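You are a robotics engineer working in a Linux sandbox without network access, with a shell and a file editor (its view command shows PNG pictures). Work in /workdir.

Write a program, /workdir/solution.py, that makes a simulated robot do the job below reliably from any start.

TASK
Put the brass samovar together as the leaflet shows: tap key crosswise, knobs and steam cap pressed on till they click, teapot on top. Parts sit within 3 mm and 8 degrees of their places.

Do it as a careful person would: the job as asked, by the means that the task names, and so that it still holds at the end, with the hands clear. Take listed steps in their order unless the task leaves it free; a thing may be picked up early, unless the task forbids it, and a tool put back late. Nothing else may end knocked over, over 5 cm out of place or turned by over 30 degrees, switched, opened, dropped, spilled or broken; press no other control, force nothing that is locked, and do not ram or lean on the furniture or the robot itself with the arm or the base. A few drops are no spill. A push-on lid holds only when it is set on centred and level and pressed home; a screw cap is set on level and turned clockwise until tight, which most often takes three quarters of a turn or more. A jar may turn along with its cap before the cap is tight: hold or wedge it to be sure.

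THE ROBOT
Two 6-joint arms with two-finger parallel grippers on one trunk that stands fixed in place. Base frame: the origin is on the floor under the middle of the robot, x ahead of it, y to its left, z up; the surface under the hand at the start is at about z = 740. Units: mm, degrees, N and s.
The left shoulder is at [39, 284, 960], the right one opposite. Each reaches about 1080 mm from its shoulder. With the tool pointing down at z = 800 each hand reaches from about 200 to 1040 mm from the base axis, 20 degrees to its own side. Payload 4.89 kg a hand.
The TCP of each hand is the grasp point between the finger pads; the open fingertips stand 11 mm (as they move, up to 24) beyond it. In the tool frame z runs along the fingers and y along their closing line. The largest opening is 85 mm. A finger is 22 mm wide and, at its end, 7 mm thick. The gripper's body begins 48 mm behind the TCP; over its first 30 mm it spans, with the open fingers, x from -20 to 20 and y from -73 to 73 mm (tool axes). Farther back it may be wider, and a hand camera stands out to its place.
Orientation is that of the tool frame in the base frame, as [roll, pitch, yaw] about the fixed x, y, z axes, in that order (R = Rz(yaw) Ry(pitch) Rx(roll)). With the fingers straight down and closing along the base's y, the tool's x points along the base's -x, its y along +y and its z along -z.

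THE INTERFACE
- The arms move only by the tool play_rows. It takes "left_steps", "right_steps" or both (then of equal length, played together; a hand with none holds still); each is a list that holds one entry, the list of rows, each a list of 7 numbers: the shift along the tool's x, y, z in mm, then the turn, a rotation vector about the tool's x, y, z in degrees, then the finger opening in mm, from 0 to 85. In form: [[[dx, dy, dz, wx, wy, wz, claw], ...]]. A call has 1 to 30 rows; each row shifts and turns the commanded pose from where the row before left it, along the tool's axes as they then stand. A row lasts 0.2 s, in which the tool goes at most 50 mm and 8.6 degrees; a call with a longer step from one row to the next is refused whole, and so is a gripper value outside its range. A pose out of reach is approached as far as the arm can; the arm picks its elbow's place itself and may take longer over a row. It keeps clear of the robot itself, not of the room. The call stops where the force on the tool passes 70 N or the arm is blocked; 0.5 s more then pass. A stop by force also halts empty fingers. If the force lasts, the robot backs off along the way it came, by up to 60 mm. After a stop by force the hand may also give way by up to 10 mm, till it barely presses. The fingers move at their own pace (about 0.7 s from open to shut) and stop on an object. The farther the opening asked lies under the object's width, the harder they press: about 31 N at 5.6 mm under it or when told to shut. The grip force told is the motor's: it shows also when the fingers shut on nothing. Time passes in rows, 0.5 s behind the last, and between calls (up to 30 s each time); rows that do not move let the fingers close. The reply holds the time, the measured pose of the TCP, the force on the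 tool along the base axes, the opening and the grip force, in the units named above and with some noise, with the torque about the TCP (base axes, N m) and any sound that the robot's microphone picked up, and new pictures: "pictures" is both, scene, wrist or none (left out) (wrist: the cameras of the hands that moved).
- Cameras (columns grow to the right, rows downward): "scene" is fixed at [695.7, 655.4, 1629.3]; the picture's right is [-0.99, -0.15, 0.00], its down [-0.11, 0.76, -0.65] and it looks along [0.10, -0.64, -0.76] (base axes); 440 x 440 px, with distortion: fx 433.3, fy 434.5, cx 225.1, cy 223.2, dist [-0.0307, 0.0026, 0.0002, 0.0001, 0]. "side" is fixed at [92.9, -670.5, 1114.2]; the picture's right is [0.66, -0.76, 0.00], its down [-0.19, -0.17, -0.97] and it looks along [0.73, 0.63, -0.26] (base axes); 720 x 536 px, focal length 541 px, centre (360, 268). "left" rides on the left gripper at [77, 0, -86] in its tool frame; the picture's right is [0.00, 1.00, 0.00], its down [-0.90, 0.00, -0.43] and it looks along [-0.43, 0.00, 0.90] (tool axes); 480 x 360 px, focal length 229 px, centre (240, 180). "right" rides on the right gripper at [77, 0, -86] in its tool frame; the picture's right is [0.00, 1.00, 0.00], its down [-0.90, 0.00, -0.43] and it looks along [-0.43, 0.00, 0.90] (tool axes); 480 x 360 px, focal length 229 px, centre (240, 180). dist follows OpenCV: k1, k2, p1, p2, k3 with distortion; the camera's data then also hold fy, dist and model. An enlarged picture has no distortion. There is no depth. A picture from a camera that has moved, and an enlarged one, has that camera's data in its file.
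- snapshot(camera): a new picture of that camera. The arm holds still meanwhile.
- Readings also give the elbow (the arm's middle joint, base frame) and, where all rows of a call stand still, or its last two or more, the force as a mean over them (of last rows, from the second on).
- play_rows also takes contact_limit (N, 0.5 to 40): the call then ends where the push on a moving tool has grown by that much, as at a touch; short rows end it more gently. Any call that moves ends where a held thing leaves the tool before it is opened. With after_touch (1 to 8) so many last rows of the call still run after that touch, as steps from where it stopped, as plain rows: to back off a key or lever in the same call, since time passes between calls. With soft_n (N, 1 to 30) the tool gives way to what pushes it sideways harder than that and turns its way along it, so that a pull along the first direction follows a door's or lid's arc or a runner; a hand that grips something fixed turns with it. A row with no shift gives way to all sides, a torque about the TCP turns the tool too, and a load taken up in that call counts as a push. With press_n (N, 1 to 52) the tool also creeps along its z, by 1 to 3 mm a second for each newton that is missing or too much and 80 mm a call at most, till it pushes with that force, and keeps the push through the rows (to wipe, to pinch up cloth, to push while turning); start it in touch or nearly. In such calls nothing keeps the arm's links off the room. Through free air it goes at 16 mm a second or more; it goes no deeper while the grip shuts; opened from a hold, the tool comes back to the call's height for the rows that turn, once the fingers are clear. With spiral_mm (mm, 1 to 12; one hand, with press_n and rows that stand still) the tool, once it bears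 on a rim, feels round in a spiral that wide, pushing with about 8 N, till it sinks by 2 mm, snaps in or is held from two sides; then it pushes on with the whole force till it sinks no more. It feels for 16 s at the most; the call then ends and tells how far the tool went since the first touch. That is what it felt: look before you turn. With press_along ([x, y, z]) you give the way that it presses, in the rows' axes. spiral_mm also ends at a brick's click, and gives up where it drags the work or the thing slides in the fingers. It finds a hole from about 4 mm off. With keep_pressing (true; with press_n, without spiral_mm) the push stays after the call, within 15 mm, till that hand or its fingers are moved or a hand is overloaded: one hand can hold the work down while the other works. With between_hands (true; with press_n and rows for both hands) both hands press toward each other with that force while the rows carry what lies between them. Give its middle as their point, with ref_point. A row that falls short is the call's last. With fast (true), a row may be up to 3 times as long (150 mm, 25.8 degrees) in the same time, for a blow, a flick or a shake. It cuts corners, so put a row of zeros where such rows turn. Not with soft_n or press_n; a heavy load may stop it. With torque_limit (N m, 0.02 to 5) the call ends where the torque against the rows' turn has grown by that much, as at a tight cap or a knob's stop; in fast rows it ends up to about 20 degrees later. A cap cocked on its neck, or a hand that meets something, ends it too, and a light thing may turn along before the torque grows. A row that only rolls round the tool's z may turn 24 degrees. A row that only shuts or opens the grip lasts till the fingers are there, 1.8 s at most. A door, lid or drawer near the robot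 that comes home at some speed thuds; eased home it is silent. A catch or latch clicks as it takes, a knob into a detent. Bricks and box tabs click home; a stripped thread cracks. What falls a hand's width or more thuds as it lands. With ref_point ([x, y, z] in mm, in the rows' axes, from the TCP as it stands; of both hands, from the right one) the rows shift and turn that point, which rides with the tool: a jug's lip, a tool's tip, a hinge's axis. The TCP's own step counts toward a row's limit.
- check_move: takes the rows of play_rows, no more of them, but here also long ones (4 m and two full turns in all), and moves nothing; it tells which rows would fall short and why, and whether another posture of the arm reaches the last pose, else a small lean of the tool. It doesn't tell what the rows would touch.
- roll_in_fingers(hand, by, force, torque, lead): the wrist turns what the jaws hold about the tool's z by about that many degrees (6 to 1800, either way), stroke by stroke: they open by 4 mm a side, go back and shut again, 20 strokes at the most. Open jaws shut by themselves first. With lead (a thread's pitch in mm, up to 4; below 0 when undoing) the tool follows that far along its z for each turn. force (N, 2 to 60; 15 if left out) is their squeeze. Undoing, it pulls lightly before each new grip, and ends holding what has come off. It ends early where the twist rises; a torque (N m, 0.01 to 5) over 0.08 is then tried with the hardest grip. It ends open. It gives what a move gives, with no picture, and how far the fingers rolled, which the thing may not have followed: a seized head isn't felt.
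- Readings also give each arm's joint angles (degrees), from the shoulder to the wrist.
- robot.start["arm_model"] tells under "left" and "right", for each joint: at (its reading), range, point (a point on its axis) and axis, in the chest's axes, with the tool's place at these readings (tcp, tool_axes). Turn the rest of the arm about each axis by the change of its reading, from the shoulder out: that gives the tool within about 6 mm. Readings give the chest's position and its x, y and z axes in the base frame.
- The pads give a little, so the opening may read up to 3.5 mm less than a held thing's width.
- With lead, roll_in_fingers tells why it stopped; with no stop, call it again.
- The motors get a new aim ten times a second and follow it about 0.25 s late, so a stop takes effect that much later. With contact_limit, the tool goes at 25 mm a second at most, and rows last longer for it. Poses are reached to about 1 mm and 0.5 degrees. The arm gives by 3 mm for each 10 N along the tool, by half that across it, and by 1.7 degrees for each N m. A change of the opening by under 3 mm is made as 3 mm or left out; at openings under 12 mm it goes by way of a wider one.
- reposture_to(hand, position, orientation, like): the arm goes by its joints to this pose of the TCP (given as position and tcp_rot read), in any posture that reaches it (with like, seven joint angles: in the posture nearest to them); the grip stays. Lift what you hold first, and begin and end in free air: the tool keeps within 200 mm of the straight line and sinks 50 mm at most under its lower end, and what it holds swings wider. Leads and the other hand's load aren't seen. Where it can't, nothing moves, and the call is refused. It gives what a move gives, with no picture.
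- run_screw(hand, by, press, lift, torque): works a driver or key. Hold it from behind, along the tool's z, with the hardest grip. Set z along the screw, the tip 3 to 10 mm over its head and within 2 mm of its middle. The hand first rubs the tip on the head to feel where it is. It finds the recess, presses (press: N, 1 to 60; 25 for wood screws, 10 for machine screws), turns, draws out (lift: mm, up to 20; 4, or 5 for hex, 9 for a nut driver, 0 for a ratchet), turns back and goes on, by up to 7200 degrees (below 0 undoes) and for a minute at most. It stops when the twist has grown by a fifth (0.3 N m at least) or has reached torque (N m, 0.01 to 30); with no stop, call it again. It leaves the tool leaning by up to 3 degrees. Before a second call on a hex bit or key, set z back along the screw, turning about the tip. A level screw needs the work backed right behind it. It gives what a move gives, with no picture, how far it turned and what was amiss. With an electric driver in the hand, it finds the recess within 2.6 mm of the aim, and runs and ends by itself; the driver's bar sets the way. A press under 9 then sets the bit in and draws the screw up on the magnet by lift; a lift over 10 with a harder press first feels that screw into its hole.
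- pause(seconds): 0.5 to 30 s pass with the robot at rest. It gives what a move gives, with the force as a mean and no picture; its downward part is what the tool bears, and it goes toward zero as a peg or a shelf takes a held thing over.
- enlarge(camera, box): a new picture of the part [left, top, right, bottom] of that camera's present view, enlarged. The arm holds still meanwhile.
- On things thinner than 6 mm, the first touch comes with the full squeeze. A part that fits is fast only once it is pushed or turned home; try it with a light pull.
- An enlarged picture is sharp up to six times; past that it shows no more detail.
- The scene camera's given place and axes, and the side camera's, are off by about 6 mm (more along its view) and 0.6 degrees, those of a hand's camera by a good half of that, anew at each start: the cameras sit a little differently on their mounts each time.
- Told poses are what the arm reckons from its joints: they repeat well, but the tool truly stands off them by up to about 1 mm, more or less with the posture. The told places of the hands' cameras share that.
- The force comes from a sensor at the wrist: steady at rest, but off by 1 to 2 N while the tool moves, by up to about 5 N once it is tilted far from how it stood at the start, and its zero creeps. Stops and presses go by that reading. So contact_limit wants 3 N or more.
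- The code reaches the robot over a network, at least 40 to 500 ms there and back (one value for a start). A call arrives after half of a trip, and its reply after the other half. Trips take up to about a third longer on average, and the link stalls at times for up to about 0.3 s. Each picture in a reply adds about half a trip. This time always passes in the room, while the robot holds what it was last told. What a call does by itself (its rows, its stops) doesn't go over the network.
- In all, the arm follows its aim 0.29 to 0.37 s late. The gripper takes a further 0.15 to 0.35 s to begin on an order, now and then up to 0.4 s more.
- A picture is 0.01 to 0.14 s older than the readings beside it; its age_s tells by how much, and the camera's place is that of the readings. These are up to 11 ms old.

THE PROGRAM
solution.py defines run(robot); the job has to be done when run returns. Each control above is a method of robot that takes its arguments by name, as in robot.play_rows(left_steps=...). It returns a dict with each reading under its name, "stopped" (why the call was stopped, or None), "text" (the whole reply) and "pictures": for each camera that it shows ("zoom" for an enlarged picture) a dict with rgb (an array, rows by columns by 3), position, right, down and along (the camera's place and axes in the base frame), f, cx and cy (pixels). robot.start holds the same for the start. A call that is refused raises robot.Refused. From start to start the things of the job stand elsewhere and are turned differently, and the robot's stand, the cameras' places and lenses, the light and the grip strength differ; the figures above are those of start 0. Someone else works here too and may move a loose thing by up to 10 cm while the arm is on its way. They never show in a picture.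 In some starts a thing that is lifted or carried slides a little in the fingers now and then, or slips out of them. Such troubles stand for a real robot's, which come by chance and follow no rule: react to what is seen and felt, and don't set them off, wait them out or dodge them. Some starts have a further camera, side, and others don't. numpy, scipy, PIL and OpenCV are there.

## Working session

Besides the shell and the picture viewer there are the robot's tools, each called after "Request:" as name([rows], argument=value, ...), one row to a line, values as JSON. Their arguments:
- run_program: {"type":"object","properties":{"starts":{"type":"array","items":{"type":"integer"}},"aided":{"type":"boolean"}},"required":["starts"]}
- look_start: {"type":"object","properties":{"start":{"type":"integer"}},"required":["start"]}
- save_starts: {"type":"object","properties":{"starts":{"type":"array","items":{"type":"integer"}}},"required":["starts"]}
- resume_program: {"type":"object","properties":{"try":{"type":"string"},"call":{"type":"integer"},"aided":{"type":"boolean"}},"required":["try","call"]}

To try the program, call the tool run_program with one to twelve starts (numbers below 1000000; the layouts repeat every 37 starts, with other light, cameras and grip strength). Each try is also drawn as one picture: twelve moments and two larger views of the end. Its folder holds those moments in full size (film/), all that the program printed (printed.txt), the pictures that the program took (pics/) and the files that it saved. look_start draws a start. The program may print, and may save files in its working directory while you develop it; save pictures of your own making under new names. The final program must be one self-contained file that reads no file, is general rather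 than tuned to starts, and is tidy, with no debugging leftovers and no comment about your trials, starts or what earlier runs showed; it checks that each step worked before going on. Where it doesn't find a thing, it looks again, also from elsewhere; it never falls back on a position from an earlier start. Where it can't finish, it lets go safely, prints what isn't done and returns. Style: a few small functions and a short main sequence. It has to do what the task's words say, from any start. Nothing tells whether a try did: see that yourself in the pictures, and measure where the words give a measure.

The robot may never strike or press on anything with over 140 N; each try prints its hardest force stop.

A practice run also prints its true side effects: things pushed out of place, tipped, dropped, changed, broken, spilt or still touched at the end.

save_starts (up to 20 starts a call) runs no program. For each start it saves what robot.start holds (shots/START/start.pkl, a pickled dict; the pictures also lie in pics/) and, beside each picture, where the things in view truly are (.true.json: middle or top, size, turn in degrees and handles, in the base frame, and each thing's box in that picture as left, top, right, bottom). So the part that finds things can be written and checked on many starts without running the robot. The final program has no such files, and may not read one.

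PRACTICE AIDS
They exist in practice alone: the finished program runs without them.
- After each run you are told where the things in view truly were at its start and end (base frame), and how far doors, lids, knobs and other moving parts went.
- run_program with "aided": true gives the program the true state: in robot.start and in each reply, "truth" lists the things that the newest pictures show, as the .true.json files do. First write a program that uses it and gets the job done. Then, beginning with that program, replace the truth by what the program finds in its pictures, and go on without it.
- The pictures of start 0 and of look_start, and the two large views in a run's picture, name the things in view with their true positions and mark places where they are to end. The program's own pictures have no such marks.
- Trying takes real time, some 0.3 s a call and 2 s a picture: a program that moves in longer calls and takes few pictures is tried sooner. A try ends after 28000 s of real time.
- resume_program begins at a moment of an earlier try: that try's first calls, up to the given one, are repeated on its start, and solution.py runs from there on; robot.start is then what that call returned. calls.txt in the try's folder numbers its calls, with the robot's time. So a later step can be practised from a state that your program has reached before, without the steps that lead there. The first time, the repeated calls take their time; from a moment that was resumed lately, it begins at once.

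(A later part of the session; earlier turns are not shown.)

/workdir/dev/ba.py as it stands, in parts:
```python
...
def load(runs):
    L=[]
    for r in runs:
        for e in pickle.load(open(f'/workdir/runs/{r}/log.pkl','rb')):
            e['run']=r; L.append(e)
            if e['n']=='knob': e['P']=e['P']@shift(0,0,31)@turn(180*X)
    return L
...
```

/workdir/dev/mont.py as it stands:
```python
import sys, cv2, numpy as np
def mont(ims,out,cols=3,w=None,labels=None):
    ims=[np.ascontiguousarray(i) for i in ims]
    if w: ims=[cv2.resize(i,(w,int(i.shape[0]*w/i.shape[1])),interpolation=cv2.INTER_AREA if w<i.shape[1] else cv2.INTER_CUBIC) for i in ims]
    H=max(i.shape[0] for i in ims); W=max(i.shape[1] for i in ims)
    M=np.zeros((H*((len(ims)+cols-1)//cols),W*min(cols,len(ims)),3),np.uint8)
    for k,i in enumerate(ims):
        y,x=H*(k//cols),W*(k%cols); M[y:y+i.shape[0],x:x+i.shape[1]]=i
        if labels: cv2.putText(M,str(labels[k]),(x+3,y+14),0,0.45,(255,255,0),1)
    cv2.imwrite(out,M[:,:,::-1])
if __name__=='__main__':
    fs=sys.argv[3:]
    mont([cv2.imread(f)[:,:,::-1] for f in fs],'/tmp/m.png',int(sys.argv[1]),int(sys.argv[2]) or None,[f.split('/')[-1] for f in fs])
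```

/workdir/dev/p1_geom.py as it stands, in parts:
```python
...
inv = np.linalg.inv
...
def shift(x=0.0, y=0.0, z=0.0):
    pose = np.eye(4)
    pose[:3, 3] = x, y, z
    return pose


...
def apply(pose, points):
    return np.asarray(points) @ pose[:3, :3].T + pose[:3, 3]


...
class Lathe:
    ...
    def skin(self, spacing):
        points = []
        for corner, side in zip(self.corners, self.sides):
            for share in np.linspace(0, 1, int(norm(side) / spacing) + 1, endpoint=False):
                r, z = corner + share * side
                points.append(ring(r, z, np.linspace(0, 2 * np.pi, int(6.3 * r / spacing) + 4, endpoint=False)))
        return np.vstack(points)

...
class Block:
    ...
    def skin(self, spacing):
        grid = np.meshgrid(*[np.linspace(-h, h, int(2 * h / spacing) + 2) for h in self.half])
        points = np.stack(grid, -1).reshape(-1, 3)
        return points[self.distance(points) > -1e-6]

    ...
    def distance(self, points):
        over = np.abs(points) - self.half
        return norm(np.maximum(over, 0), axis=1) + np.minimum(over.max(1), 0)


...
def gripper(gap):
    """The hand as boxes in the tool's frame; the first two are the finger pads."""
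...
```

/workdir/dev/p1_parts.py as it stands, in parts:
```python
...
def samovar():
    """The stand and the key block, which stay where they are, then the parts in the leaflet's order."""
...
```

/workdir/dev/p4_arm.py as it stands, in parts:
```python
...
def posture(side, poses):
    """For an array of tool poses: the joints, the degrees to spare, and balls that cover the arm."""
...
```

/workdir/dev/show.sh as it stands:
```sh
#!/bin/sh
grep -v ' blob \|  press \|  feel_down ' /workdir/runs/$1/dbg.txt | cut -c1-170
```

View /workdir/runs/013_start4/film.png

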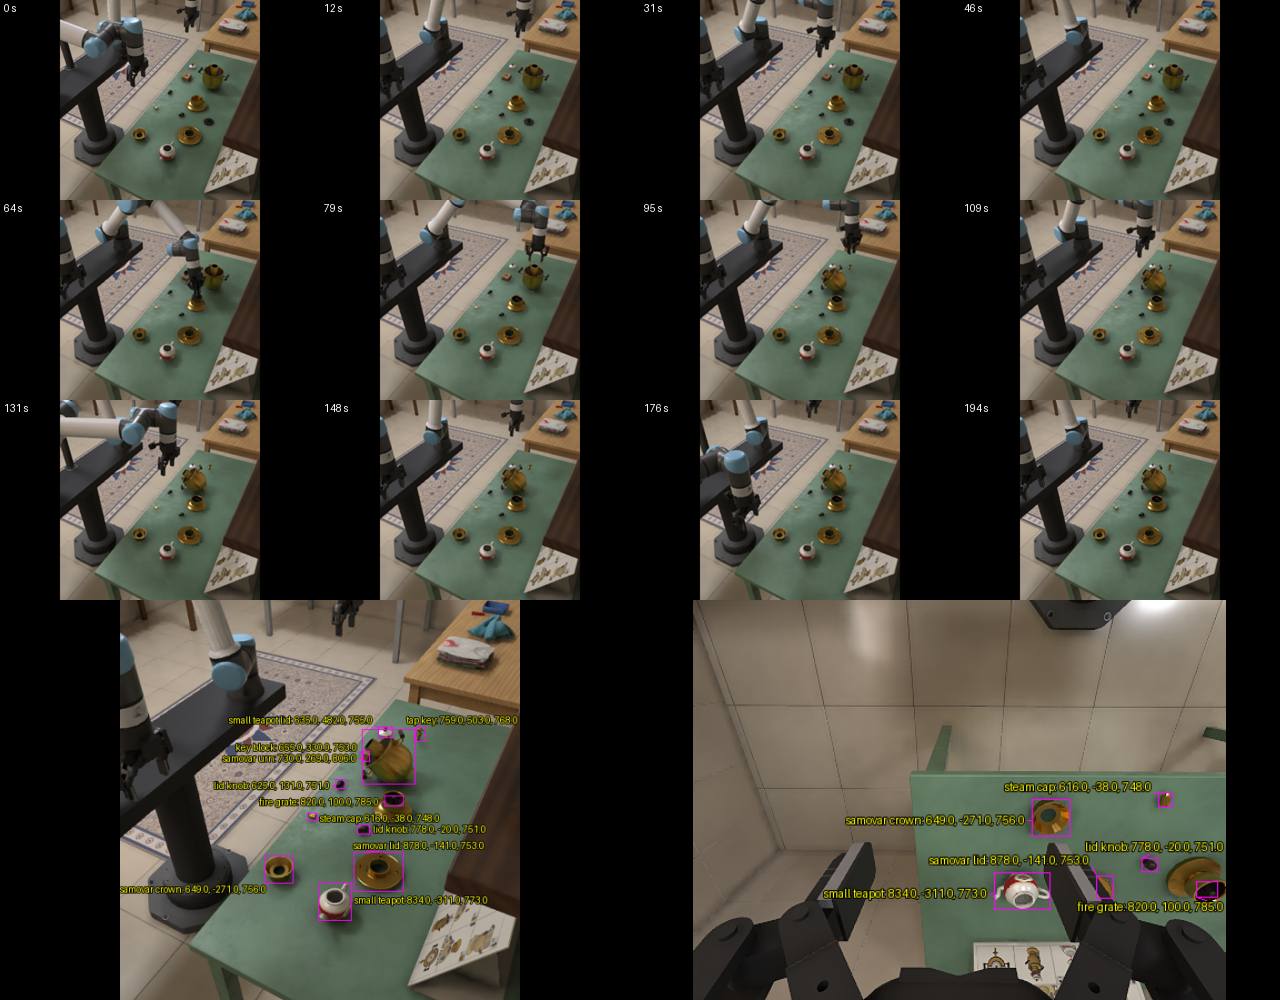

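```bash
cd /workdir; cat > dev/ev.sh <<'E'
#!/bin/sh
for r in "$@"; do echo "== $r"; grep -E 'PLAN|TROUBLE|STOP|heard|FAILED|DO |SCAN|Error|out of sight' /workdir/runs/$r/dbg.txt | sed 's/; the commanded.*//; s/array(//; s/ q6 *[-0-9]*//g' | cut -c1-150; done
E
chmod +x dev/ev.sh; dev/ev.sh 013_start2 013_start3;  dev/show.sh 013_start1 | head -42
```

```text
== 013_start2
   15 #7 SCAN left [ 720.2  340.1 1089.3] missing 12
   35 #23 SCAN left [ 720.2   90.5 1090. ] missing 6
   57 #40 SCAN right [ 720.3 -340.4 1090.2] missing 4
   73 #56 SCAN right [ 720.6  -90.4 1090.2] missing 2
   91 #73 SCAN left [ 720.4  340.6 1089. ] missing 1
  105 #89 SCAN left [ 720.2   90.8 1089.4] missing 1
  123 #106 SCAN right [ 720.3 -340.8 1090.4] missing 1
  137 #122 SCAN right [ 720.2  -90.6 1090.1] missing 1
  155 #139 SCAN left [ 799.9  220.9 1060.2] missing 1
  169 #155 SCAN left [ 639.9  450.9 1030.1] missing 1
  183 #171 SCAN left [ 779.7  120.7 1059.9] missing 1
  183 #179 PLAN grate right w 12 SEAT az40 tilt10 sp57 -> az20 tilt10 sp44 0.2s
  226 #194 PLAN steam cap right w 16.9 ('rest', [ 700.2, -113. ,  748.4]), 0) az22 tilt10 sp32 -> az90 tilt10 sp61 2.8s
  255 #206 PLAN urn left w 44.8 SEAT az-49 tilt20 sp31 -> az-10 tilt20 sp32 0.3s
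  291 #221 PLAN tap key left w 35 SEAT az5 tilt10 sp59 -> az0 tilt10 sp49 0.1s
  326 #235 PLAN lid right w 56.8 SEAT az27 tilt10 sp57 -> az20 tilt10 sp35 0.2s
  367 #251 PLAN left knob right w 21.8 SEAT az134 tilt40 sp53 -> az-40 tilt50 sp27 0.5s
  400 #265     press z 945.9 to go [-0.4 -0.2 -5.1] F [ 0.7  3.8 13.6] gap 22.1  ['heard: snap']
  406 #268 PLAN right knob right w 21.8 SEAT az-93 tilt40 sp34 -> az50 tilt50 sp41 0.1s
  441 #283     press z 947.0 to go [ 0.3  0.6 -7.6] F [ 0.1  2.5 16.6] gap 22.1  ['heard: snap']
  447 #286 PLAN steam cap right w 16.9 ('rest', [ 693.4, -268.8,  748.4]), 0) az-0 tilt0 sp60 -> az-150 tilt0 sp53 4.5s
  469 #293     move z 805.3 to go [  0.3 -96.7 -19.3] F [0.3 0.2 1. ] gap 0.0 STOP stopped in row 12 (right hand): the held thing left the tool
  469 #293 DO put_back
  475 #296 SCAN right [ 701.9 -185.9  860.7] missing 1
  475 #298 TROUBLE in move : the right arm stopped in row 12 (right hand): the held thing left the tool
  475 #298 PLAN steam cap left w 16.9 ('rest', [819.8, 180. , 740. ]), 1) az-153 tilt20 sp27 -> az-110 tilt70 sp19 4.4s
  521 #312 PLAN steam cap right w 16.9 SEAT az40 tilt20 sp31 -> az20 tilt20 sp36 0.2s
  574 #337 DO press_home
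  611 #359 PLAN steam cap right w 16.9 SEAT az20 tilt20 sp34 -> az20 tilt20 sp34 4.1s
  656 #382 DO press_home
  694 #404 PLAN steam cap right w 16.9 SEAT az1 tilt20 sp32 -> az21 tilt20 sp35 4.8s
  739 #427 DO press_home
  777 #449 PLAN steam cap right w 16.9 SEAT az21 tilt20 sp34 -> az21 tilt20 sp34 5.2s
  817 #469     press z 948.7 to go [ -1.4  -0.1 -17.2] F [ 1.4  0.9 28.5] gap 16.9  ['heard: snap']
  824 #472 PLAN crown right w 74 SEAT az-100 tilt10 sp59 -> az20 tilt10 sp31 0.1s
  857 #486 PLAN teapot right w 77 SEAT az69 tilt20 sp43 -> az41 tilt20 sp44 0.1s
  890 #500 PLAN teapot lid right w 16 SEAT az50 tilt20 sp33 -> az19 tilt20 sp39 0.1s
== 013_start3
   13 #7 SCAN left [ 719.6  340.3 1089.7] missing 12
   28 #23 SCAN left [ 720.2   90.3 1090.2] missing 5
   39 #32 SCAN right [ 719.6 -340.  1089.8] missing 0
   42 #34 SCAN right [ 719.8  -90.1 1090.2] missing 0
   42 #35 PLAN grate left w 12 SEAT az-122 tilt0 sp50 -> az121 tilt0 sp49 0.1s
   76 #50 PLAN tap key left w 35 ('rest', [740.1, 279.9, 740. ]), 1) az-109 tilt10 sp61 -> az60 tilt10 sp59 0.6s
  105 #62 PLAN urn left w 44.8 SEAT az107 tilt0 sp50 -> az39 tilt0 sp41 0.2s
  138 #76 PLAN tap key left w 35 SEAT az180 tilt0 sp61 -> az-174 tilt0 sp64 0.1s
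  167 #90 PLAN lid right w 56.8 ('rest', [ 720., -460.,  740.]), 1) az54 tilt10 sp46 -> az-70 tilt10 sp51 22.2s
  218 #103 PLAN lid right w 56.8 SEAT az100 tilt20 sp48 -> az40 tilt20 sp41 0.4s
  255 #118 PLAN left knob left w 21.8 SEAT az-132 tilt30 sp47 -> az-51 tilt60 sp30 0.4s
  292 #134     press z 944.1 to go [-0.2 -0.7 -7.2] F [ 1.5 -1.8 11.7] gap 21.6  ['heard: snap']
  297 #137 PLAN right knob right w 21.8 SEAT az19 tilt40 sp41 -> az69 tilt50 sp35 0.2s
  331 #152     press z 948.1 to go [ 0.   0.2 -5. ] F [-2.  -2.4  7.1] gap 21.6  ['heard: snap']
  336 #155 PLAN steam cap right w 16.9 ('rest', [659.8, -80. , 740. ]), 1) az113 tilt60 sp25 -> az-30 tilt30 sp48 5.7s
  366 #167 PLAN steam cap left w 16.9 SEAT az-110 tilt10 sp53 -> az-21 tilt10 sp42 0.2s
  406 #189 DO press_home
  437 #210 PLAN steam cap left w 16.9 SEAT az-11 tilt10 sp42 -> az-21 tilt10 sp42 5.9s
  478 #233 DO press_home
  508 #254 PLAN steam cap left w 16.9 SEAT az-11 tilt10 sp42 -> az-21 tilt10 sp43 5.1s
  544 #275 DO press_home
  574 #296 PLAN steam cap left w 16.9 SEAT az-10 tilt10 sp42 -> az-20 tilt10 sp42 5.0s
  610 #317 DO press_home
  640 #338 PLAN steam cap left w 16.9 SEAT az-11 tilt10 sp43 -> az-21 tilt10 sp43 5.3s
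  676 #359 DO press_home
  706 #380 PLAN steam cap left w 16.9 SEAT az10 tilt10 sp40 -> az-20 tilt10 sp43 5.8s
  744 #401 DO press_home
  766 #416     press z 963.7 to go [ -1.9   0.8 -24.1] F [ 1.2 -0.3 39. ] gap 0.0  ['heard: snap']
  769 #418 PLAN crown left w 74 SEAT az-50 tilt20 sp31 -> az-20 tilt20 sp65 0.1s
  798 #432 PLAN teapot right w 77 SEAT az-123 tilt20 sp24 -> az70 tilt20 sp28 0.1s
  819 #440 SCAN right [ 897.4 -346.   831.8] missing 1
  819 #442 TROUBLE in move : the fingers missed the teapot
  819 #442 PLAN teapot right w 77 SEAT az-124 tilt20 sp24 -> az70 tilt20 sp28 0.1s
  833 #449 SCAN right [ 898.1 -346.8  833.1] missing 1
  833 #451 TROUBLE in move : the fingers missed the teapot
  833 #451 PLAN teapot right w 77 SEAT az-124 tilt20 sp24 -> az70 tilt20 sp28 0.1s
  846 #458 SCAN right [ 897.3 -346.6  833. ] missing 1
  846 #460 TROUBLE in move : the fingers missed the teapot
  846 #460 PLAN teapot right w 77 SEAT az-124 tilt20 sp24 -> az70 tilt20 sp28 0.1s
  860 #467 SCAN right [ 897.3 -346.4  833.8] missing 1
  860 #469 TROUBLE in move : the fingers missed the teapot
  860 #469 PLAN teapot right w 77 SEAT az-124 tilt20 sp24 -> az70 tilt20 sp28 0.1s
  874 #476 SCAN right [ 897.5 -345.9  833.4] missing 1
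  874 #478 TROUBLE in move : the fingers missed the teapot
  874 #478 PLAN teapot right w 77 SEAT az-124 tilt20 sp24 -> az70 tilt20 sp28 0.1s
  892 #487   look seat  crown out of sight
  910 #498 TROUBLE in move : the teapot does not sit right
  910 #498 PLAN teapot left w 77 SEAT az51 tilt7 sp40 -> az50 tilt10 sp41 0.1s
  950 #518 PLAN teapot lid left w 16 SEAT az-10 tilt10 sp58 -> az-21 tilt10 sp44 0.2s
   13 #7 SCAN left [ 720.3  340.5 1090. ] missing 12
   27 #23 SCAN left [ 720.    90.2 1089.6] missing 5
   41 #40 SCAN right [ 719.5 -339.5 1089.7] missing 2
   45 #45 SCAN right [ 720.1  -89.4 1089.9] missing 0
   45 #46 PLAN grate right w 12 SEAT az40 tilt10 q6 -20 sp53 -> az20 tilt10 q6 -4 sp44 0.2s
   48 #48   look table grate sup 0.71 0.71 d [0.8 0.3 0.4] [ 0. -0. -0.] at [759.2  -9.1 740.1] 
   54 #50     lower z 776.8 to go [ 0.1 -1.  -0.5] F [-0.2  0.3  0.3] gap 26.4  
   60 #54   look hand  grate sup 0.67 0.67 d [ 0.2  0.4 -0.1] [-0.1 -0.2  0. ] at [869.6 -49.2 813.3] 
   60 #55   look seat  stand sup 0.75 0.75 d [ 0.4 -0.3  0.1] [-0. -0. -0.] at [870.2 -51.1 740.1] 
   68 #57     lower z 807.0 to go [ 0.1 -0.3 -8.1] F [ 0.6 -0.4  1.3] gap 12.0 touch 
   71 #60   look put   grate sup 0.72 0.72 d [ 0.4 -0.4 -0.2] [-0.  -0.1  0. ] at [870.6 -51.5 769.9] 
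   71 #60 PLAN left knob right w 31 ('rest', array([692.1, -86.7, 750.9]), 0) az37 tilt30 q6 160 sp10 -> az-150 tilt0 q6 -14 sp61 3.9s
   82 #62   look table left knob sup 0.80 0.80 d [-0.4 -0.2  0.4] [ 0.   0.  -0.2] at [1002.     2.1  751.2] 
   87 #64     lower z 769.2 to go [ 0.7  0.7 -0.1] F [-0.2  0.7  0.8] gap 45.6  
   98 #68   look hand  left knob sup 0.75 0.76 d [-0.2  0.6  0.5] [ 0.4  0.1 -0.2] at [690.5 -86.2 768. ] 
  102 #70     lower z 769.7 to go [ 1.2  0.3 -7.9] F [-0.1 -0.4  0.4] gap 30.8 touch 
  106 #72 PLAN right knob right w 21.8 ('rest', array([ 686.7, -227.9,  750.9]), 0) az-85 tilt0 q6 99 sp54 -> az-60 tilt0 q6 -24 sp56 3.0s
  115 #74   look table right knob sup 0.79 0.79 d [0.1 0.2 1.1] [-0.  -0.   0.4] at [744.3 -62.5 751.8] 
  121 #76     lower z 770.5 to go [-0.1  0.6 -0.7] F [-0.  -0.2  0.4] gap 36.0  
  129 #80   look hand  right knob sup 0.78 0.78 d [ 0.3 -0.8 -0.1] [0.1 0.7 0.2] at [ 687.9 -229.1  770. ] 
  133 #82     lower z 770.3 to go [-0.3  0.8 -9.1] F [ 0.5 -0.4  0.6] gap 22.1 touch 
  137 #84 PLAN urn left w 44.8 ('rest', array([865.6, 504.9, 740. ]), 1) az-10 tilt20 q6 -3 sp25 -> az-70 tilt20 q6 -92 sp48 2.8s
  147 #87   look table urn sup 0.80 0.80 d [-0.8  0.1  0.7] [ 0.  0. -0.] at [992.7 175.2 740.3] 
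  153 #89     lower z 903.4 to go [0.8 0.2 0. ] F [-0.1  0.9  0. ] gap 59.2  
  160 #93   look hand  urn sup 0.78 0.78 d [-0.2  0.   0.1] [ 0.1  0.1 -0. ] at [865.5 505.5 758. ] 
  165 #95     lower z 903.7 to go [ 0.1  0.2 -8.6] F [ 0.9  0.7 -4.9] gap 45.1 touch 
  168 #97 PLAN urn left w 44.8 SEAT az80 tilt20 q6 69 sp54 -> az-40 tilt20 q6 -19 sp34 0.3s
  174 #99   look table urn sup 0.76 0.76 d [-1.1 -0.6  0.6] [-0.   0.  -0.3] at [864.7 504.4 740.6] 
  180 #101     lower z 902.7 to go [ 0.4 -0.   0. ] F [-0.6  0.7 -0.7] gap 58.8  
  189 #105   look hand  urn sup 0.77 0.77 d [0.2 0.2 0.2] [0.2 0.1 0. ] at [870.5 -51.5 817.7] 
  189 #106   look seat  stand sup 0.69 0.69 d [-0.6  1.2 -0. ] [-0. -0.  0.] at [869.6 -49.9 740. ] 
  196 #108     lower z 943.9 to go [-1.5  0.7 -8.5] F [ 0.6  1.4 -4.3] gap 45.1 touch 
  199 #111   look put   urn sup 0.74 0.75 d [ 0.9 -0.7  0.3] [0.2 0.1 0.1] at [870.4 -50.3 781.2] 
  199 #111 PLAN tap key right w 35 SEAT az0 tilt30 q6 -143 sp30 -> az0 tilt70 q6 9 sp41 0.1s
  212 #114   look table tap key sup 0.50 0.50 d [-0.  -0.7 -0.7] [-0.  -0.  -0.8] at [747.  215.1 751.8] 
  217 #116     lower z 766.2 to go [-1.3 -0.5  0.9] F [-0.8  0.6  0.2] gap 49.2  
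  229 #121   look hand  tap key sup 0.53 0.53 d [ 0.7 -0.5 -0.3] [-1.7  1.  -0.3] at [780.1 -49.5 857.7] 
  229 #122   look seat  urn sup 0.74 0.74 d [-0.3 -1.2  0.3] [ 0.   0.  -0.1] at [870.1 -51.6 781.2] 
  237 #124     lower z 856.5 to go [-0.4 -0.9 -7.8] F [-1.3  0.9  0.9] gap 35.2 touch 
  240 #127   look put   tap key sup 0.61 0.67 d [ 2.1 -0.3 -1.1] [-0.   0.6  1.5] at [781.6 -51.8 820.5] 
  240 #127 PLAN lid right w 56.8 SEAT az35 tilt10 q6 -31 sp51 -> az40 tilt10 q6 -25 sp35 0.3s
  244 #129   look table lid sup 0.78 0.78 d [-0.1  0.8  1.2] [ 0. -0.  0.] at [ 856.3 -213.1  739.9] 
```

```bash
cd /workdir; awk '$2>="#318" && $2<="#359"' runs/013_start2/dbg.txt | grep -v blob | cut -c1-150; echo; awk '$2>="#172" && $2<="#210"' runs/013_start3/dbg.txt | grep -v blob| cut -c1-150 | grep -v '#1[789] \|#2[01] '; echo;  awk '$2>="#432" && $2<="#534"' runs/013_start3/dbg.txt | cut -c1-170 | grep -v 'PLAN\|SCAN' | head -50
```

```text
  546 #321   look hand  steam cap sup 0.71 0.71 d [-0.   0.5  0.3] [ 0.1 -0.1 -0. ] at [918.4 -49.1 942.2] 
  546 #322   look seat  lid sup 0.74 0.74 d [ 0.1  0.5 -0.1] [ 0.  -0.   0.3] at [869.3 -49.4 904.6] 
  553 #324     lower z 947.6 to go [-1.4 -1.  -9.2] F [0.7 1.6 3. ] gap 16.9 touch 
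  555 #325     press z 947.5 to go [ 0.  -0.1 -2.1] F [0.8 1.5 5.2] gap 16.9  
  556 #326     press z 947.5 to go [ 0.  -0.2 -4.3] F [0.4 1.4 8.2] gap 16.9  
  558 #327     press z 947.4 to go [ 0.1 -0.1 -6.4] F [ 0.6  1.7 12.9] gap 16.9  
  560 #328     press z 947.4 to go [ 0.4  0.2 -8.6] F [ 1.2  2.8 16.4] gap 16.9  
  561 #329     press z 947.3 to go [  0.4   0.3 -10.7] F [ 0.5  1.4 19.5] gap 16.9  
  563 #330     press z 947.1 to go [ -0.    0.2 -12.7] F [ 0.8  1.4 22.1] gap 16.9  
  564 #331     press z 944.8 to go [ -0.6   0.1 -12.6] F [ 0.7  1.5 22.1] gap 16.9  
  566 #332     press z 943.6 to go [ -0.5   0.1 -13.6] F [ 0.7  2.4 23.2] gap 16.9  
  567 #333     press z 941.8 to go [ -0.4   0.  -14. ] F [ 0.9  1.2 23.5] gap 16.9  
  569 #334     press z 942.1 to go [-0.1  0.4 -3.1] F [0.5 2.4 8.5] gap 16.9  
  574 #337   look put   steam cap sup 0.85 0.86 d [-0.4 -0.2  1.6] [ 0.  -0.3  0. ] at [916.9 -49.2 916.6] 
  574 #337 DO press_home
  581 #340     lower z 964.8 to go [-0.1  0.5 -4.9] F [0.2 1.6 4. ] gap 0.0 touch 
  583 #341     press z 964.7 to go [ 0.   0.  -2.1] F [0.  1.5 5.4] gap 0.0  
  584 #342     press z 964.5 to go [-0.1 -0.1 -4.1] F [-0.1  1.4  8.2] gap 0.0  
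  586 #343     press z 964.3 to go [-0.3 -0.4 -6.1] F [-0.2  1.3 11.2] gap 0.0  
  588 #344     press z 964.0 to go [-0.3  0.1 -8. ] F [ 0.4  2.  14.5] gap 0.0  
  589 #345     press z 963.9 to go [ -0.4   0.  -10.1] F [ 0.1  1.3 17.7] gap 0.0  
  591 #346     press z 964.1 to go [  0.2  -0.4 -12.5] F [ 0.5  1.2 20.2] gap 0.0  
  592 #347     press z 962.9 to go [  0.   -0.3 -13.5] F [-0.1  1.3 22.9] gap 0.0  
  594 #348     press z 962.7 to go [ -0.3  -0.1 -15.5] F [ 0.2  1.5 25.9] gap 0.0  
  595 #349     press z 962.6 to go [ -0.3  -0.7 -17.6] F [ 0.3  1.  29. ] gap 0.0  
  597 #350     press z 962.5 to go [ -0.4  -0.7 -19.7] F [ 0.5  1.5 32.3] gap 0.0  
  598 #351     press z 962.4 to go [ -0.2  -0.7 -21.8] F [ 0.6  1.6 35.7] gap 0.0  
  600 #352     press z 962.4 to go [ -1.1  -0.7 -24. ] F [ 1.3  2.  38. ] gap 0.0  
  601 #353     press z 962.5 to go [ -0.6  -1.  -26.3] F [ 1.5  1.  41.1] gap 0.0  
  603 #354     press z 962.4 to go [ -0.9  -1.  -28.4] F [ 1.8  1.  43.9] gap 0.0  
  604 #355     press z 962.2 to go [ -1.8  -1.2 -30.4] F [ 2.2  1.7 48.1] gap 0.0  
  606 #356     press z 962.1 to go [ -1.7  -0.9 -32.5] F [ 2.3  2.  51.2] gap 0.0  
  608 #357     press z 962.0 to go [ -2.1  -1.1 -34.6] F [ 2.6  1.4 54.1] gap 0.0  
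  609 #358     press z 964.0 to go [-0.1 -0.1 -8.9] F [ 0.2  1.6 17.4] gap 0.0  
  611 #359 PLAN steam cap right w 16.9 SEAT az20 tilt20 q6 -6 sp34 -> az20 tilt20 q6 -6 sp34 4.1s

  381 #172     lower z 772.3 to go [-0.8  0.7 -1.3] F [ 0.3 -0.9  0.9] gap 30.4  
  389 #176   look hand  steam cap sup 0.76 0.76 d [-0.1  0.5  0. ] [ 0.1  0.1 -0. ] at [869.5  98.1 943.4] 
  389 #177   look seat  lid sup 0.75 0.75 d [0.1 0.9 0.7] [0.  0.  0.3] at [821.3  99.4 905. ] 
  394 #179     lower z 948.7 to go [  0.2  -0.5 -10.6] F [ 0.2 -0.8  1. ] gap 16.8 touch 
  395 #180     press z 948.7 to go [-0.1  0.  -2.2] F [ 0.1 -0.7  3.8] gap 16.8  
  396 #181     press z 948.7 to go [-0.4  0.1 -4.4] F [-0.4 -0.6  6.9] gap 16.8  
  398 #182     press z 948.6 to go [-0.3  0.1 -6.5] F [ 1.1 -1.3  9.5] gap 16.8  
  399 #183     press z 948.5 to go [-0.4  0.1 -8.6] F [ 0.5 -1.  14.1] gap 16.8  
  400 #184     press z 948.3 to go [ -1.3   0.4 -10.6] F [ 0.3 -0.6 17.1] gap 16.8  
  402 #185     press z 943.8 to go [-0.7  0.1 -8.3] F [ 0.9 -1.4 14.7] gap 16.8  
  403 #186     press z 944.0 to go [-0.5  0.  -1.9] F [ 0.8 -1.2  4.1] gap 16.8  
  406 #189   look put   steam cap sup 0.80 0.81 d [-0.6  1.   1.5] [-0.1  0.1  0. ] at [868.6  99.5 916.9] 
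  406 #189 DO press_home
  413 #192     lower z 966.0 to go [-0.3  0.5 -4.9] F [-0.4 -0.4  1.9] gap 0.0 touch 
  414 #193     press z 965.8 to go [ 0.1  0.  -2. ] F [-0.2 -0.5  4. ] gap 0.0  
  416 #194     press z 965.6 to go [ 0.2  0.  -4. ] F [-0.1 -0.5  7.4] gap 0.0  
  417 #195     press z 965.4 to go [ 0.2  0.  -6. ] F [-0.3 -0.5 10.8] gap 0.0  
  418 #196     press z 965.3 to go [ 0.2  0.1 -8.1] F [-0.3 -0.4 14.1] gap 0.0  
  420 #197     press z 965.2 to go [ -0.1   0.3 -10.2] F [-0.3 -0.3 17.2] gap 0.0  
  421 #198     press z 964.4 to go [ -0.    0.5 -11.6] F [-0.1 -0.3 19.9] gap 0.0  
  422 #199     press z 964.2 to go [ -0.5   0.6 -13.6] F [ 0.1 -0.6 22.2] gap 0.0  
  423 #200     press z 964.1 to go [ -0.6   0.8 -15.7] F [ 0.3 -0.4 25.3] gap 0.0  
  425 #201     press z 964.1 to go [ -0.3   0.7 -17.9] F [ 0.8 -0.8 28.8] gap 0.0  
  426 #202     press z 964.0 to go [ -0.6   0.9 -20. ] F [ 1.2 -0.3 31.8] gap 0.0  
  427 #203     press z 964.0 to go [ -1.2   1.  -22.2] F [ 1.8 -0.9 34.9] gap 0.0  
  429 #204     press z 963.9 to go [ -1.5   1.1 -24.3] F [ 2.1 -0.5 38.2] gap 0.0  
  430 #205     press z 963.9 to go [ -1.2   0.9 -26.5] F [ 2.1 -0.6 42.5] gap 0.0  
  431 #206     press z 963.8 to go [ -1.6   1.  -28.6] F [ 2.6 -0.4 45.5] gap 0.0  
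  433 #207     press z 963.7 to go [ -2.2   0.9 -30.7] F [ 3.  -0.4 48.5] gap 0.0  
  434 #208     press z 963.6 to go [ -3.    0.7 -32.8] F [ 3.3 -0.5 51.5] gap 0.0  
  435 #209     press z 965.2 to go [-0.  -0.1 -8.2] F [ 0.2 -0.1 15.1] gap 0.0  
  437 #210 PLAN steam cap left w 16.9 SEAT az-11 tilt10 q6 2 sp42 -> az-21 tilt10 q6 -9 sp42 5.9s

   65 #44   look hand  grate sup 0.66 0.66 d [ 0.  -0.5 -0.1] [-0.   0.2 -0. ] at [819.   99.8 812.1] 
   65 #45   look seat  stand sup 0.78 0.78 d [ 0.1 -0.2  0.7] [-0. -0. -0.] at [820.1  99.8 740.1] 
   72 #47     lower z 805.8 to go [-0.7 -0.6 -8.1] F [-0.3  0.1  0.5] gap 12.0 touch 
   76 #50   look put   grate sup 0.66 0.66 d [0.8 0.5 0.1] [ 0.2  0.1 -0. ] at [820.9 100.3 770.2] 
   81 #52   look table tap key sup 0.77 0.77 d [0.2 0.4 0.9] [ 0.  -0.  -0.2] at [707.5 107.6 740.7] 
  798 #432   look put   crown sup 0.70 0.70 d [-1.  -0.1  1.4] [0.  0.2 0. ] at [819.2  99.7 936.1] 
  807 #435   look table teapot sup 0.60 0.61 d [-0.3 -0.3  0.7] [ 0.   0.  -0.7] at [ 896.5 -347.   740.8] 
  813 #437     lower z 777.5 to go [-0.6 -0.2 -0.3] F [ 0.6 -1.1  0.9] gap 85.3  
  819 #442   blob [ 900.  -341.7] ('teapot', '[ 896.7 -346.6  773.5]', 'tilt 0 yaw -104') 0.62 0.50 0.50
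  819 #442 TROUBLE in move : the fingers missed the teapot
  821 #444   look table teapot sup 0.62 0.62 d [-0.1 -0.5  0.5] [0. 0. 0.] at [ 896.7 -347.2  741. ] 
  826 #446     lower z 778.0 to go [-1.   0.3  0. ] F [ 0.2 -1.2  1.1] gap 85.3  
  833 #451   blob [ 900.2 -341.9] ('teapot', '[ 897.3 -347.3  773.7]', 'tilt 0 yaw -104') 0.48 0.48 0.60
  833 #451 TROUBLE in move : the fingers missed the teapot
  834 #453   look table teapot sup 0.63 0.63 d [-0.3 -0.4  0.4] [0. 0. 0.] at [ 897.  -347.8  741.1] 
  840 #455     lower z 778.1 to go [-1.4 -0.1 -0.1] F [ 0.5 -0.9  0.5] gap 85.3  
  846 #460   blob [ 900.1 -342. ] ('teapot', '[ 897.1 -347.2  773.6]', 'tilt 0 yaw -104') 0.61 0.47 0.48
  846 #460 TROUBLE in move : the fingers missed the teapot
  848 #462   look table teapot sup 0.62 0.62 d [-0.3 -0.2  0.6] [0. 0. 0.] at [ 896.8 -347.5  741.2] 
  854 #464     lower z 778.8 to go [-1.4 -0.  -0.5] F [ 0.3 -0.8  0.7] gap 85.3  
  860 #469   blob [ 900.8 -342.4] ('teapot', '[ 897.  -347.3  773.8]', 'tilt 0 yaw -104') 0.50 0.49 0.62
  860 #469 TROUBLE in move : the fingers missed the teapot
  862 #471   look table teapot sup 0.63 0.62 d [0.  0.  0.4] [0.  0.  0.1] at [ 897.  -347.3  741.2] 
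  867 #473     lower z 778.9 to go [-1.4 -0.6 -0.4] F [ 0.8 -0.9  1.1] gap 85.3  
  874 #478   blob [ 900.4 -340.6] ('teapot', '[ 897.  -347.   773.6]', 'tilt 0 yaw -104') 0.62 0.50 0.51
  874 #478 TROUBLE in move : the fingers missed the teapot
  875 #480   look table teapot sup 0.62 0.62 d [-0.3 -0.3  0.5] [0. 0. 0.] at [ 896.7 -347.4  741.1] 
  881 #482     lower z 778.2 to go [-0.9 -0.6 -1. ] F [ 0.4 -1.4  1. ] gap 85.3  
  892 #486   look hand  teapot sup 0.61 0.62 d [ 0.7 -0.1  0.5] [-0.1  1.5 -0. ] at [819.7 102.6 985.3] 
  892 #487   look seat  crown out of sight
  897 #489     lower z 991.5 to go [ -0.1  -0.1 -10.4] F [-0.9 -1.5 -0.7] gap 80.0 touch 
  899 #490     feel_down z 991.5 to go [0. 0. 0.] F [-0.3 -1.3 -1.2] gap 80.0  
  900 #491     feel_down z 991.5 to go [-0.  -0.1 -1.5] F [-0.8 -1.1  1. ] gap 80.0  
  902 #492     feel_down z 991.3 to go [ 0.1  0.1 -2.8] F [ 1.8 -1.4  2.8] gap 80.0  
  903 #493     feel_down z 991.3 to go [ 0.2  0.1 -4.3] F [-0.3 -1.   6.2] gap 80.0  
  905 #494     feel_down z 991.2 to go [ 0.1  0.  -5.7] F [-0.8 -1.1  8.1] gap 80.0  
  906 #495     feel_down z 991.4 to go [-0.   0.  -1.3] F [ 0.6 -1.   2.4] gap 80.0  
  910 #498   look put   teapot sup 0.58 0.71 d [-1.6 -4.3 -0.3] [-2.7  1.3  6.2] at [816.9  93.8 951.7] 
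  910 #498 TROUBLE in move : the teapot does not sit right
  921 #501   look put   teapot sup 0.72 0.72 d [-0.2  0.6  0.4] [0.7 0.4 0.4] at [816.5  94.8 952. ] 
  926 #503     lower z 990.1 to go [ 0.5 -0.1 -0.8] F [-0.6 -0.5  1.3] gap 85.3  
  932 #507   look hand  teapot sup 0.63 0.63 d [ 3.  -0.2 -1.8] [-0.4  3.3  0.7] at [822.1 103.5 987.9] 
  932 #508   look seat  crown sup 0.50 0.50 d [ 0.4 -0.1  0. ] [ 0.  0. -0.] at [819.6  99.6 934.1] 
  938 #510     lower z 989.6 to go [ 0.1  0.3 -9.4] F [-1.  -0.3  0.8] gap 77.7 touch 
  939 #511     feel_down z 989.6 to go [0. 0. 0.] F [-1.  -0.3  0.4] gap 77.7  
  941 #512     feel_down z 989.5 to go [ 0.2  0.1 -1.4] F [-1.3 -0.2  2.8] gap 77.7  
  942 #513     feel_down z 989.5 to go [ 0.1  0.1 -2.9] F [-1.  -0.1  5.2] gap 77.7  
  944 #514     feel_down z 989.5 to go [ 0.   0.1 -4.4] F [-1.   0.   8.6] gap 77.7  
  945 #515     feel_down z 989.5 to go [ 0.   0.1 -0.9] F [-0.9 -0.2  3.6] gap 77.7  
  950 #518   look put   teapot sup 0.69 0.69 d [-0.3 -0.7  1.3] [-0.4 -0.2 -0.2] at [819.4  98.7 953.3] 
```

```bash
cd /workdir; python dev/mont.py 3 520 runs/013_start3/f486.jpg runs/013_start3/f507.jpg runs/013_start3/f189.jpg runs/013_start1/f114.jpg runs/013_start1/f121.jpg runs/013_start1/f127.jpg; head -c 900 shots/1/pics/*left.true.json; cd dev; cat > c2.py <<'E'
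from lib import *
L=pickle.load(open('/workdir/runs/013_start1/log.pkl','rb'))
P={p.name:p for p in samovar()}
e=[e for e in L if e['n']==198][0]
T=shift(z=770-e['view']['tool'][2,3])@e['view']['tool']; print(T)
G=gripper(30.8)
for n,pose in e['others']:
    c=apply(inv(T),apply(pose,P[n].skin))
    d=[b.distance(apply(inv(b.frame),c)) for b in G]; k=np.argmin([x.min() for x in d]); print(n,pose[:3,3],k,d[k].min().round(1),c[d[k].argmin()])
print([ (apply(T@b.frame,b.skin(999))[:,2].min()-740).round(1) for b in G]); print(posture('left',T))
E
OMP_NUM_THREADS=1 python c2.py
```

```text
{"time_s": 0.0, "things": [{"name": "fire grate", "centre": [759.0, -9.0, 755.0], "size": [58.0, 58.0, 30.0], "yaw": -71.0, "tilt": 0, "foot_top_z": [740.0, 770.0], "box": [109, 209, 136, 232]}, {"name": "samovar urn", "centre": [1021.0, 175.0, 824.0], "size": [191.0, 190.0, 168.0], "yaw": 90.0, "tilt": 0, "foot_top_z": [740.0, 908.0], "box": [161, 286, 250, 358]}, {"name": "tap key", "centre": [720.0, 216.0, 748.0], "size": [35.0, 17.0, 56.0], "yaw": 88.0, "tilt": 99, "foot_top_z": [732.0, 764.0], "box": [216, 195, 232, 220]}, {"name": "samovar lid", "centre": [856.0, -213.0, 753.0], "size": [128.0, 125.0, 27.0], "yaw": -95.0, "tilt": 0, "foot_top_z": [740.0, 767.0], "box": [14, 234, 73, 276]}, {"name": "samovar crown", "centre": [714.0, -331.0, 756.0], "size": [74.0, 74.0, 33.0], "yaw": 161.0, "tilt": 0, "foot_top_z": [740.0, 773.0]}, {"name": "small teapot", "centre": [853.0, -467.0, [[ -0.25  -0.87  -0.43 708.  ]
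 [ -0.43   0.5   -0.75 133.7 ]
 [  0.87  -0.    -0.5  770.  ]
 [  0.     0.     0.     1.  ]]
stand [869.62 -49.92 739.97] 2 154.4 [  13.47 -176.23   62.94]
key block [795.47 240.59 739.97] 10 18.4 [-56.21  -9.43 -89.21]
grate [870.57 -51.46 769.97] 6 180.8 [  35.06 -207.6    55.61]
urn [871.02 -51.09 780.97] 9 129.3 [ 106.17 -164.83  -49.07]
tap key [781.61 -51.81 821.27] 6 169.8 [ 125.99 -148.35   53.77]
lid [870.33 -51.07 904.77] 9 167.5 [ 140.43 -182.48  -34.71]
left knob [869.95  -3.46 915.07] 9 181.9 [ 141.98 -202.91  -42.46]
right knob [870.45 -99.07 915.23] 9 261.3 [ 182.4  -252.29   27.67]
crown [ 714.56 -331.14  739.69] 0 394.0 [ 184.25 -219.98  317.28]
teapot [ 852.72 -467.88  740.49] 0 546.0 [ 213.11 -400.64  361.65]
teapot lid [668.43 349.   740.38] 9 91.9 [ -92.52  123.5  -119.69]
[np.float64(8.7), np.float64(8.5), np.float64(15.0), np.float64(14.8), np.float64(19.9), np.float64(19.7), np.float64(27.2), np.float64(26.9), np.float64(36.6), np.float64(43.1), np.float64(44.2), np.float64(102.8)]
(array([-2.24, 57.29, 68.8 , 83.41, 42.85, 38.2 ]), np.float64(27.850683751550044), array([[ 417.31,  433.98, 1189.69],
       [ 480.62,  436.46, 1143.51],
       [ 543.93,  438.94, 1097.33],
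       [ 607.23,  441.41, 1051.15],
       [ 670.54,  443.89, 1004.96],
       [ 733.85,  446.37,  958.78],
       [ 736.39,  381.42,  958.78],
       [ 739.08,  312.47,  958.78],
       [ 812.55,  315.34,  891.  ]]))
```

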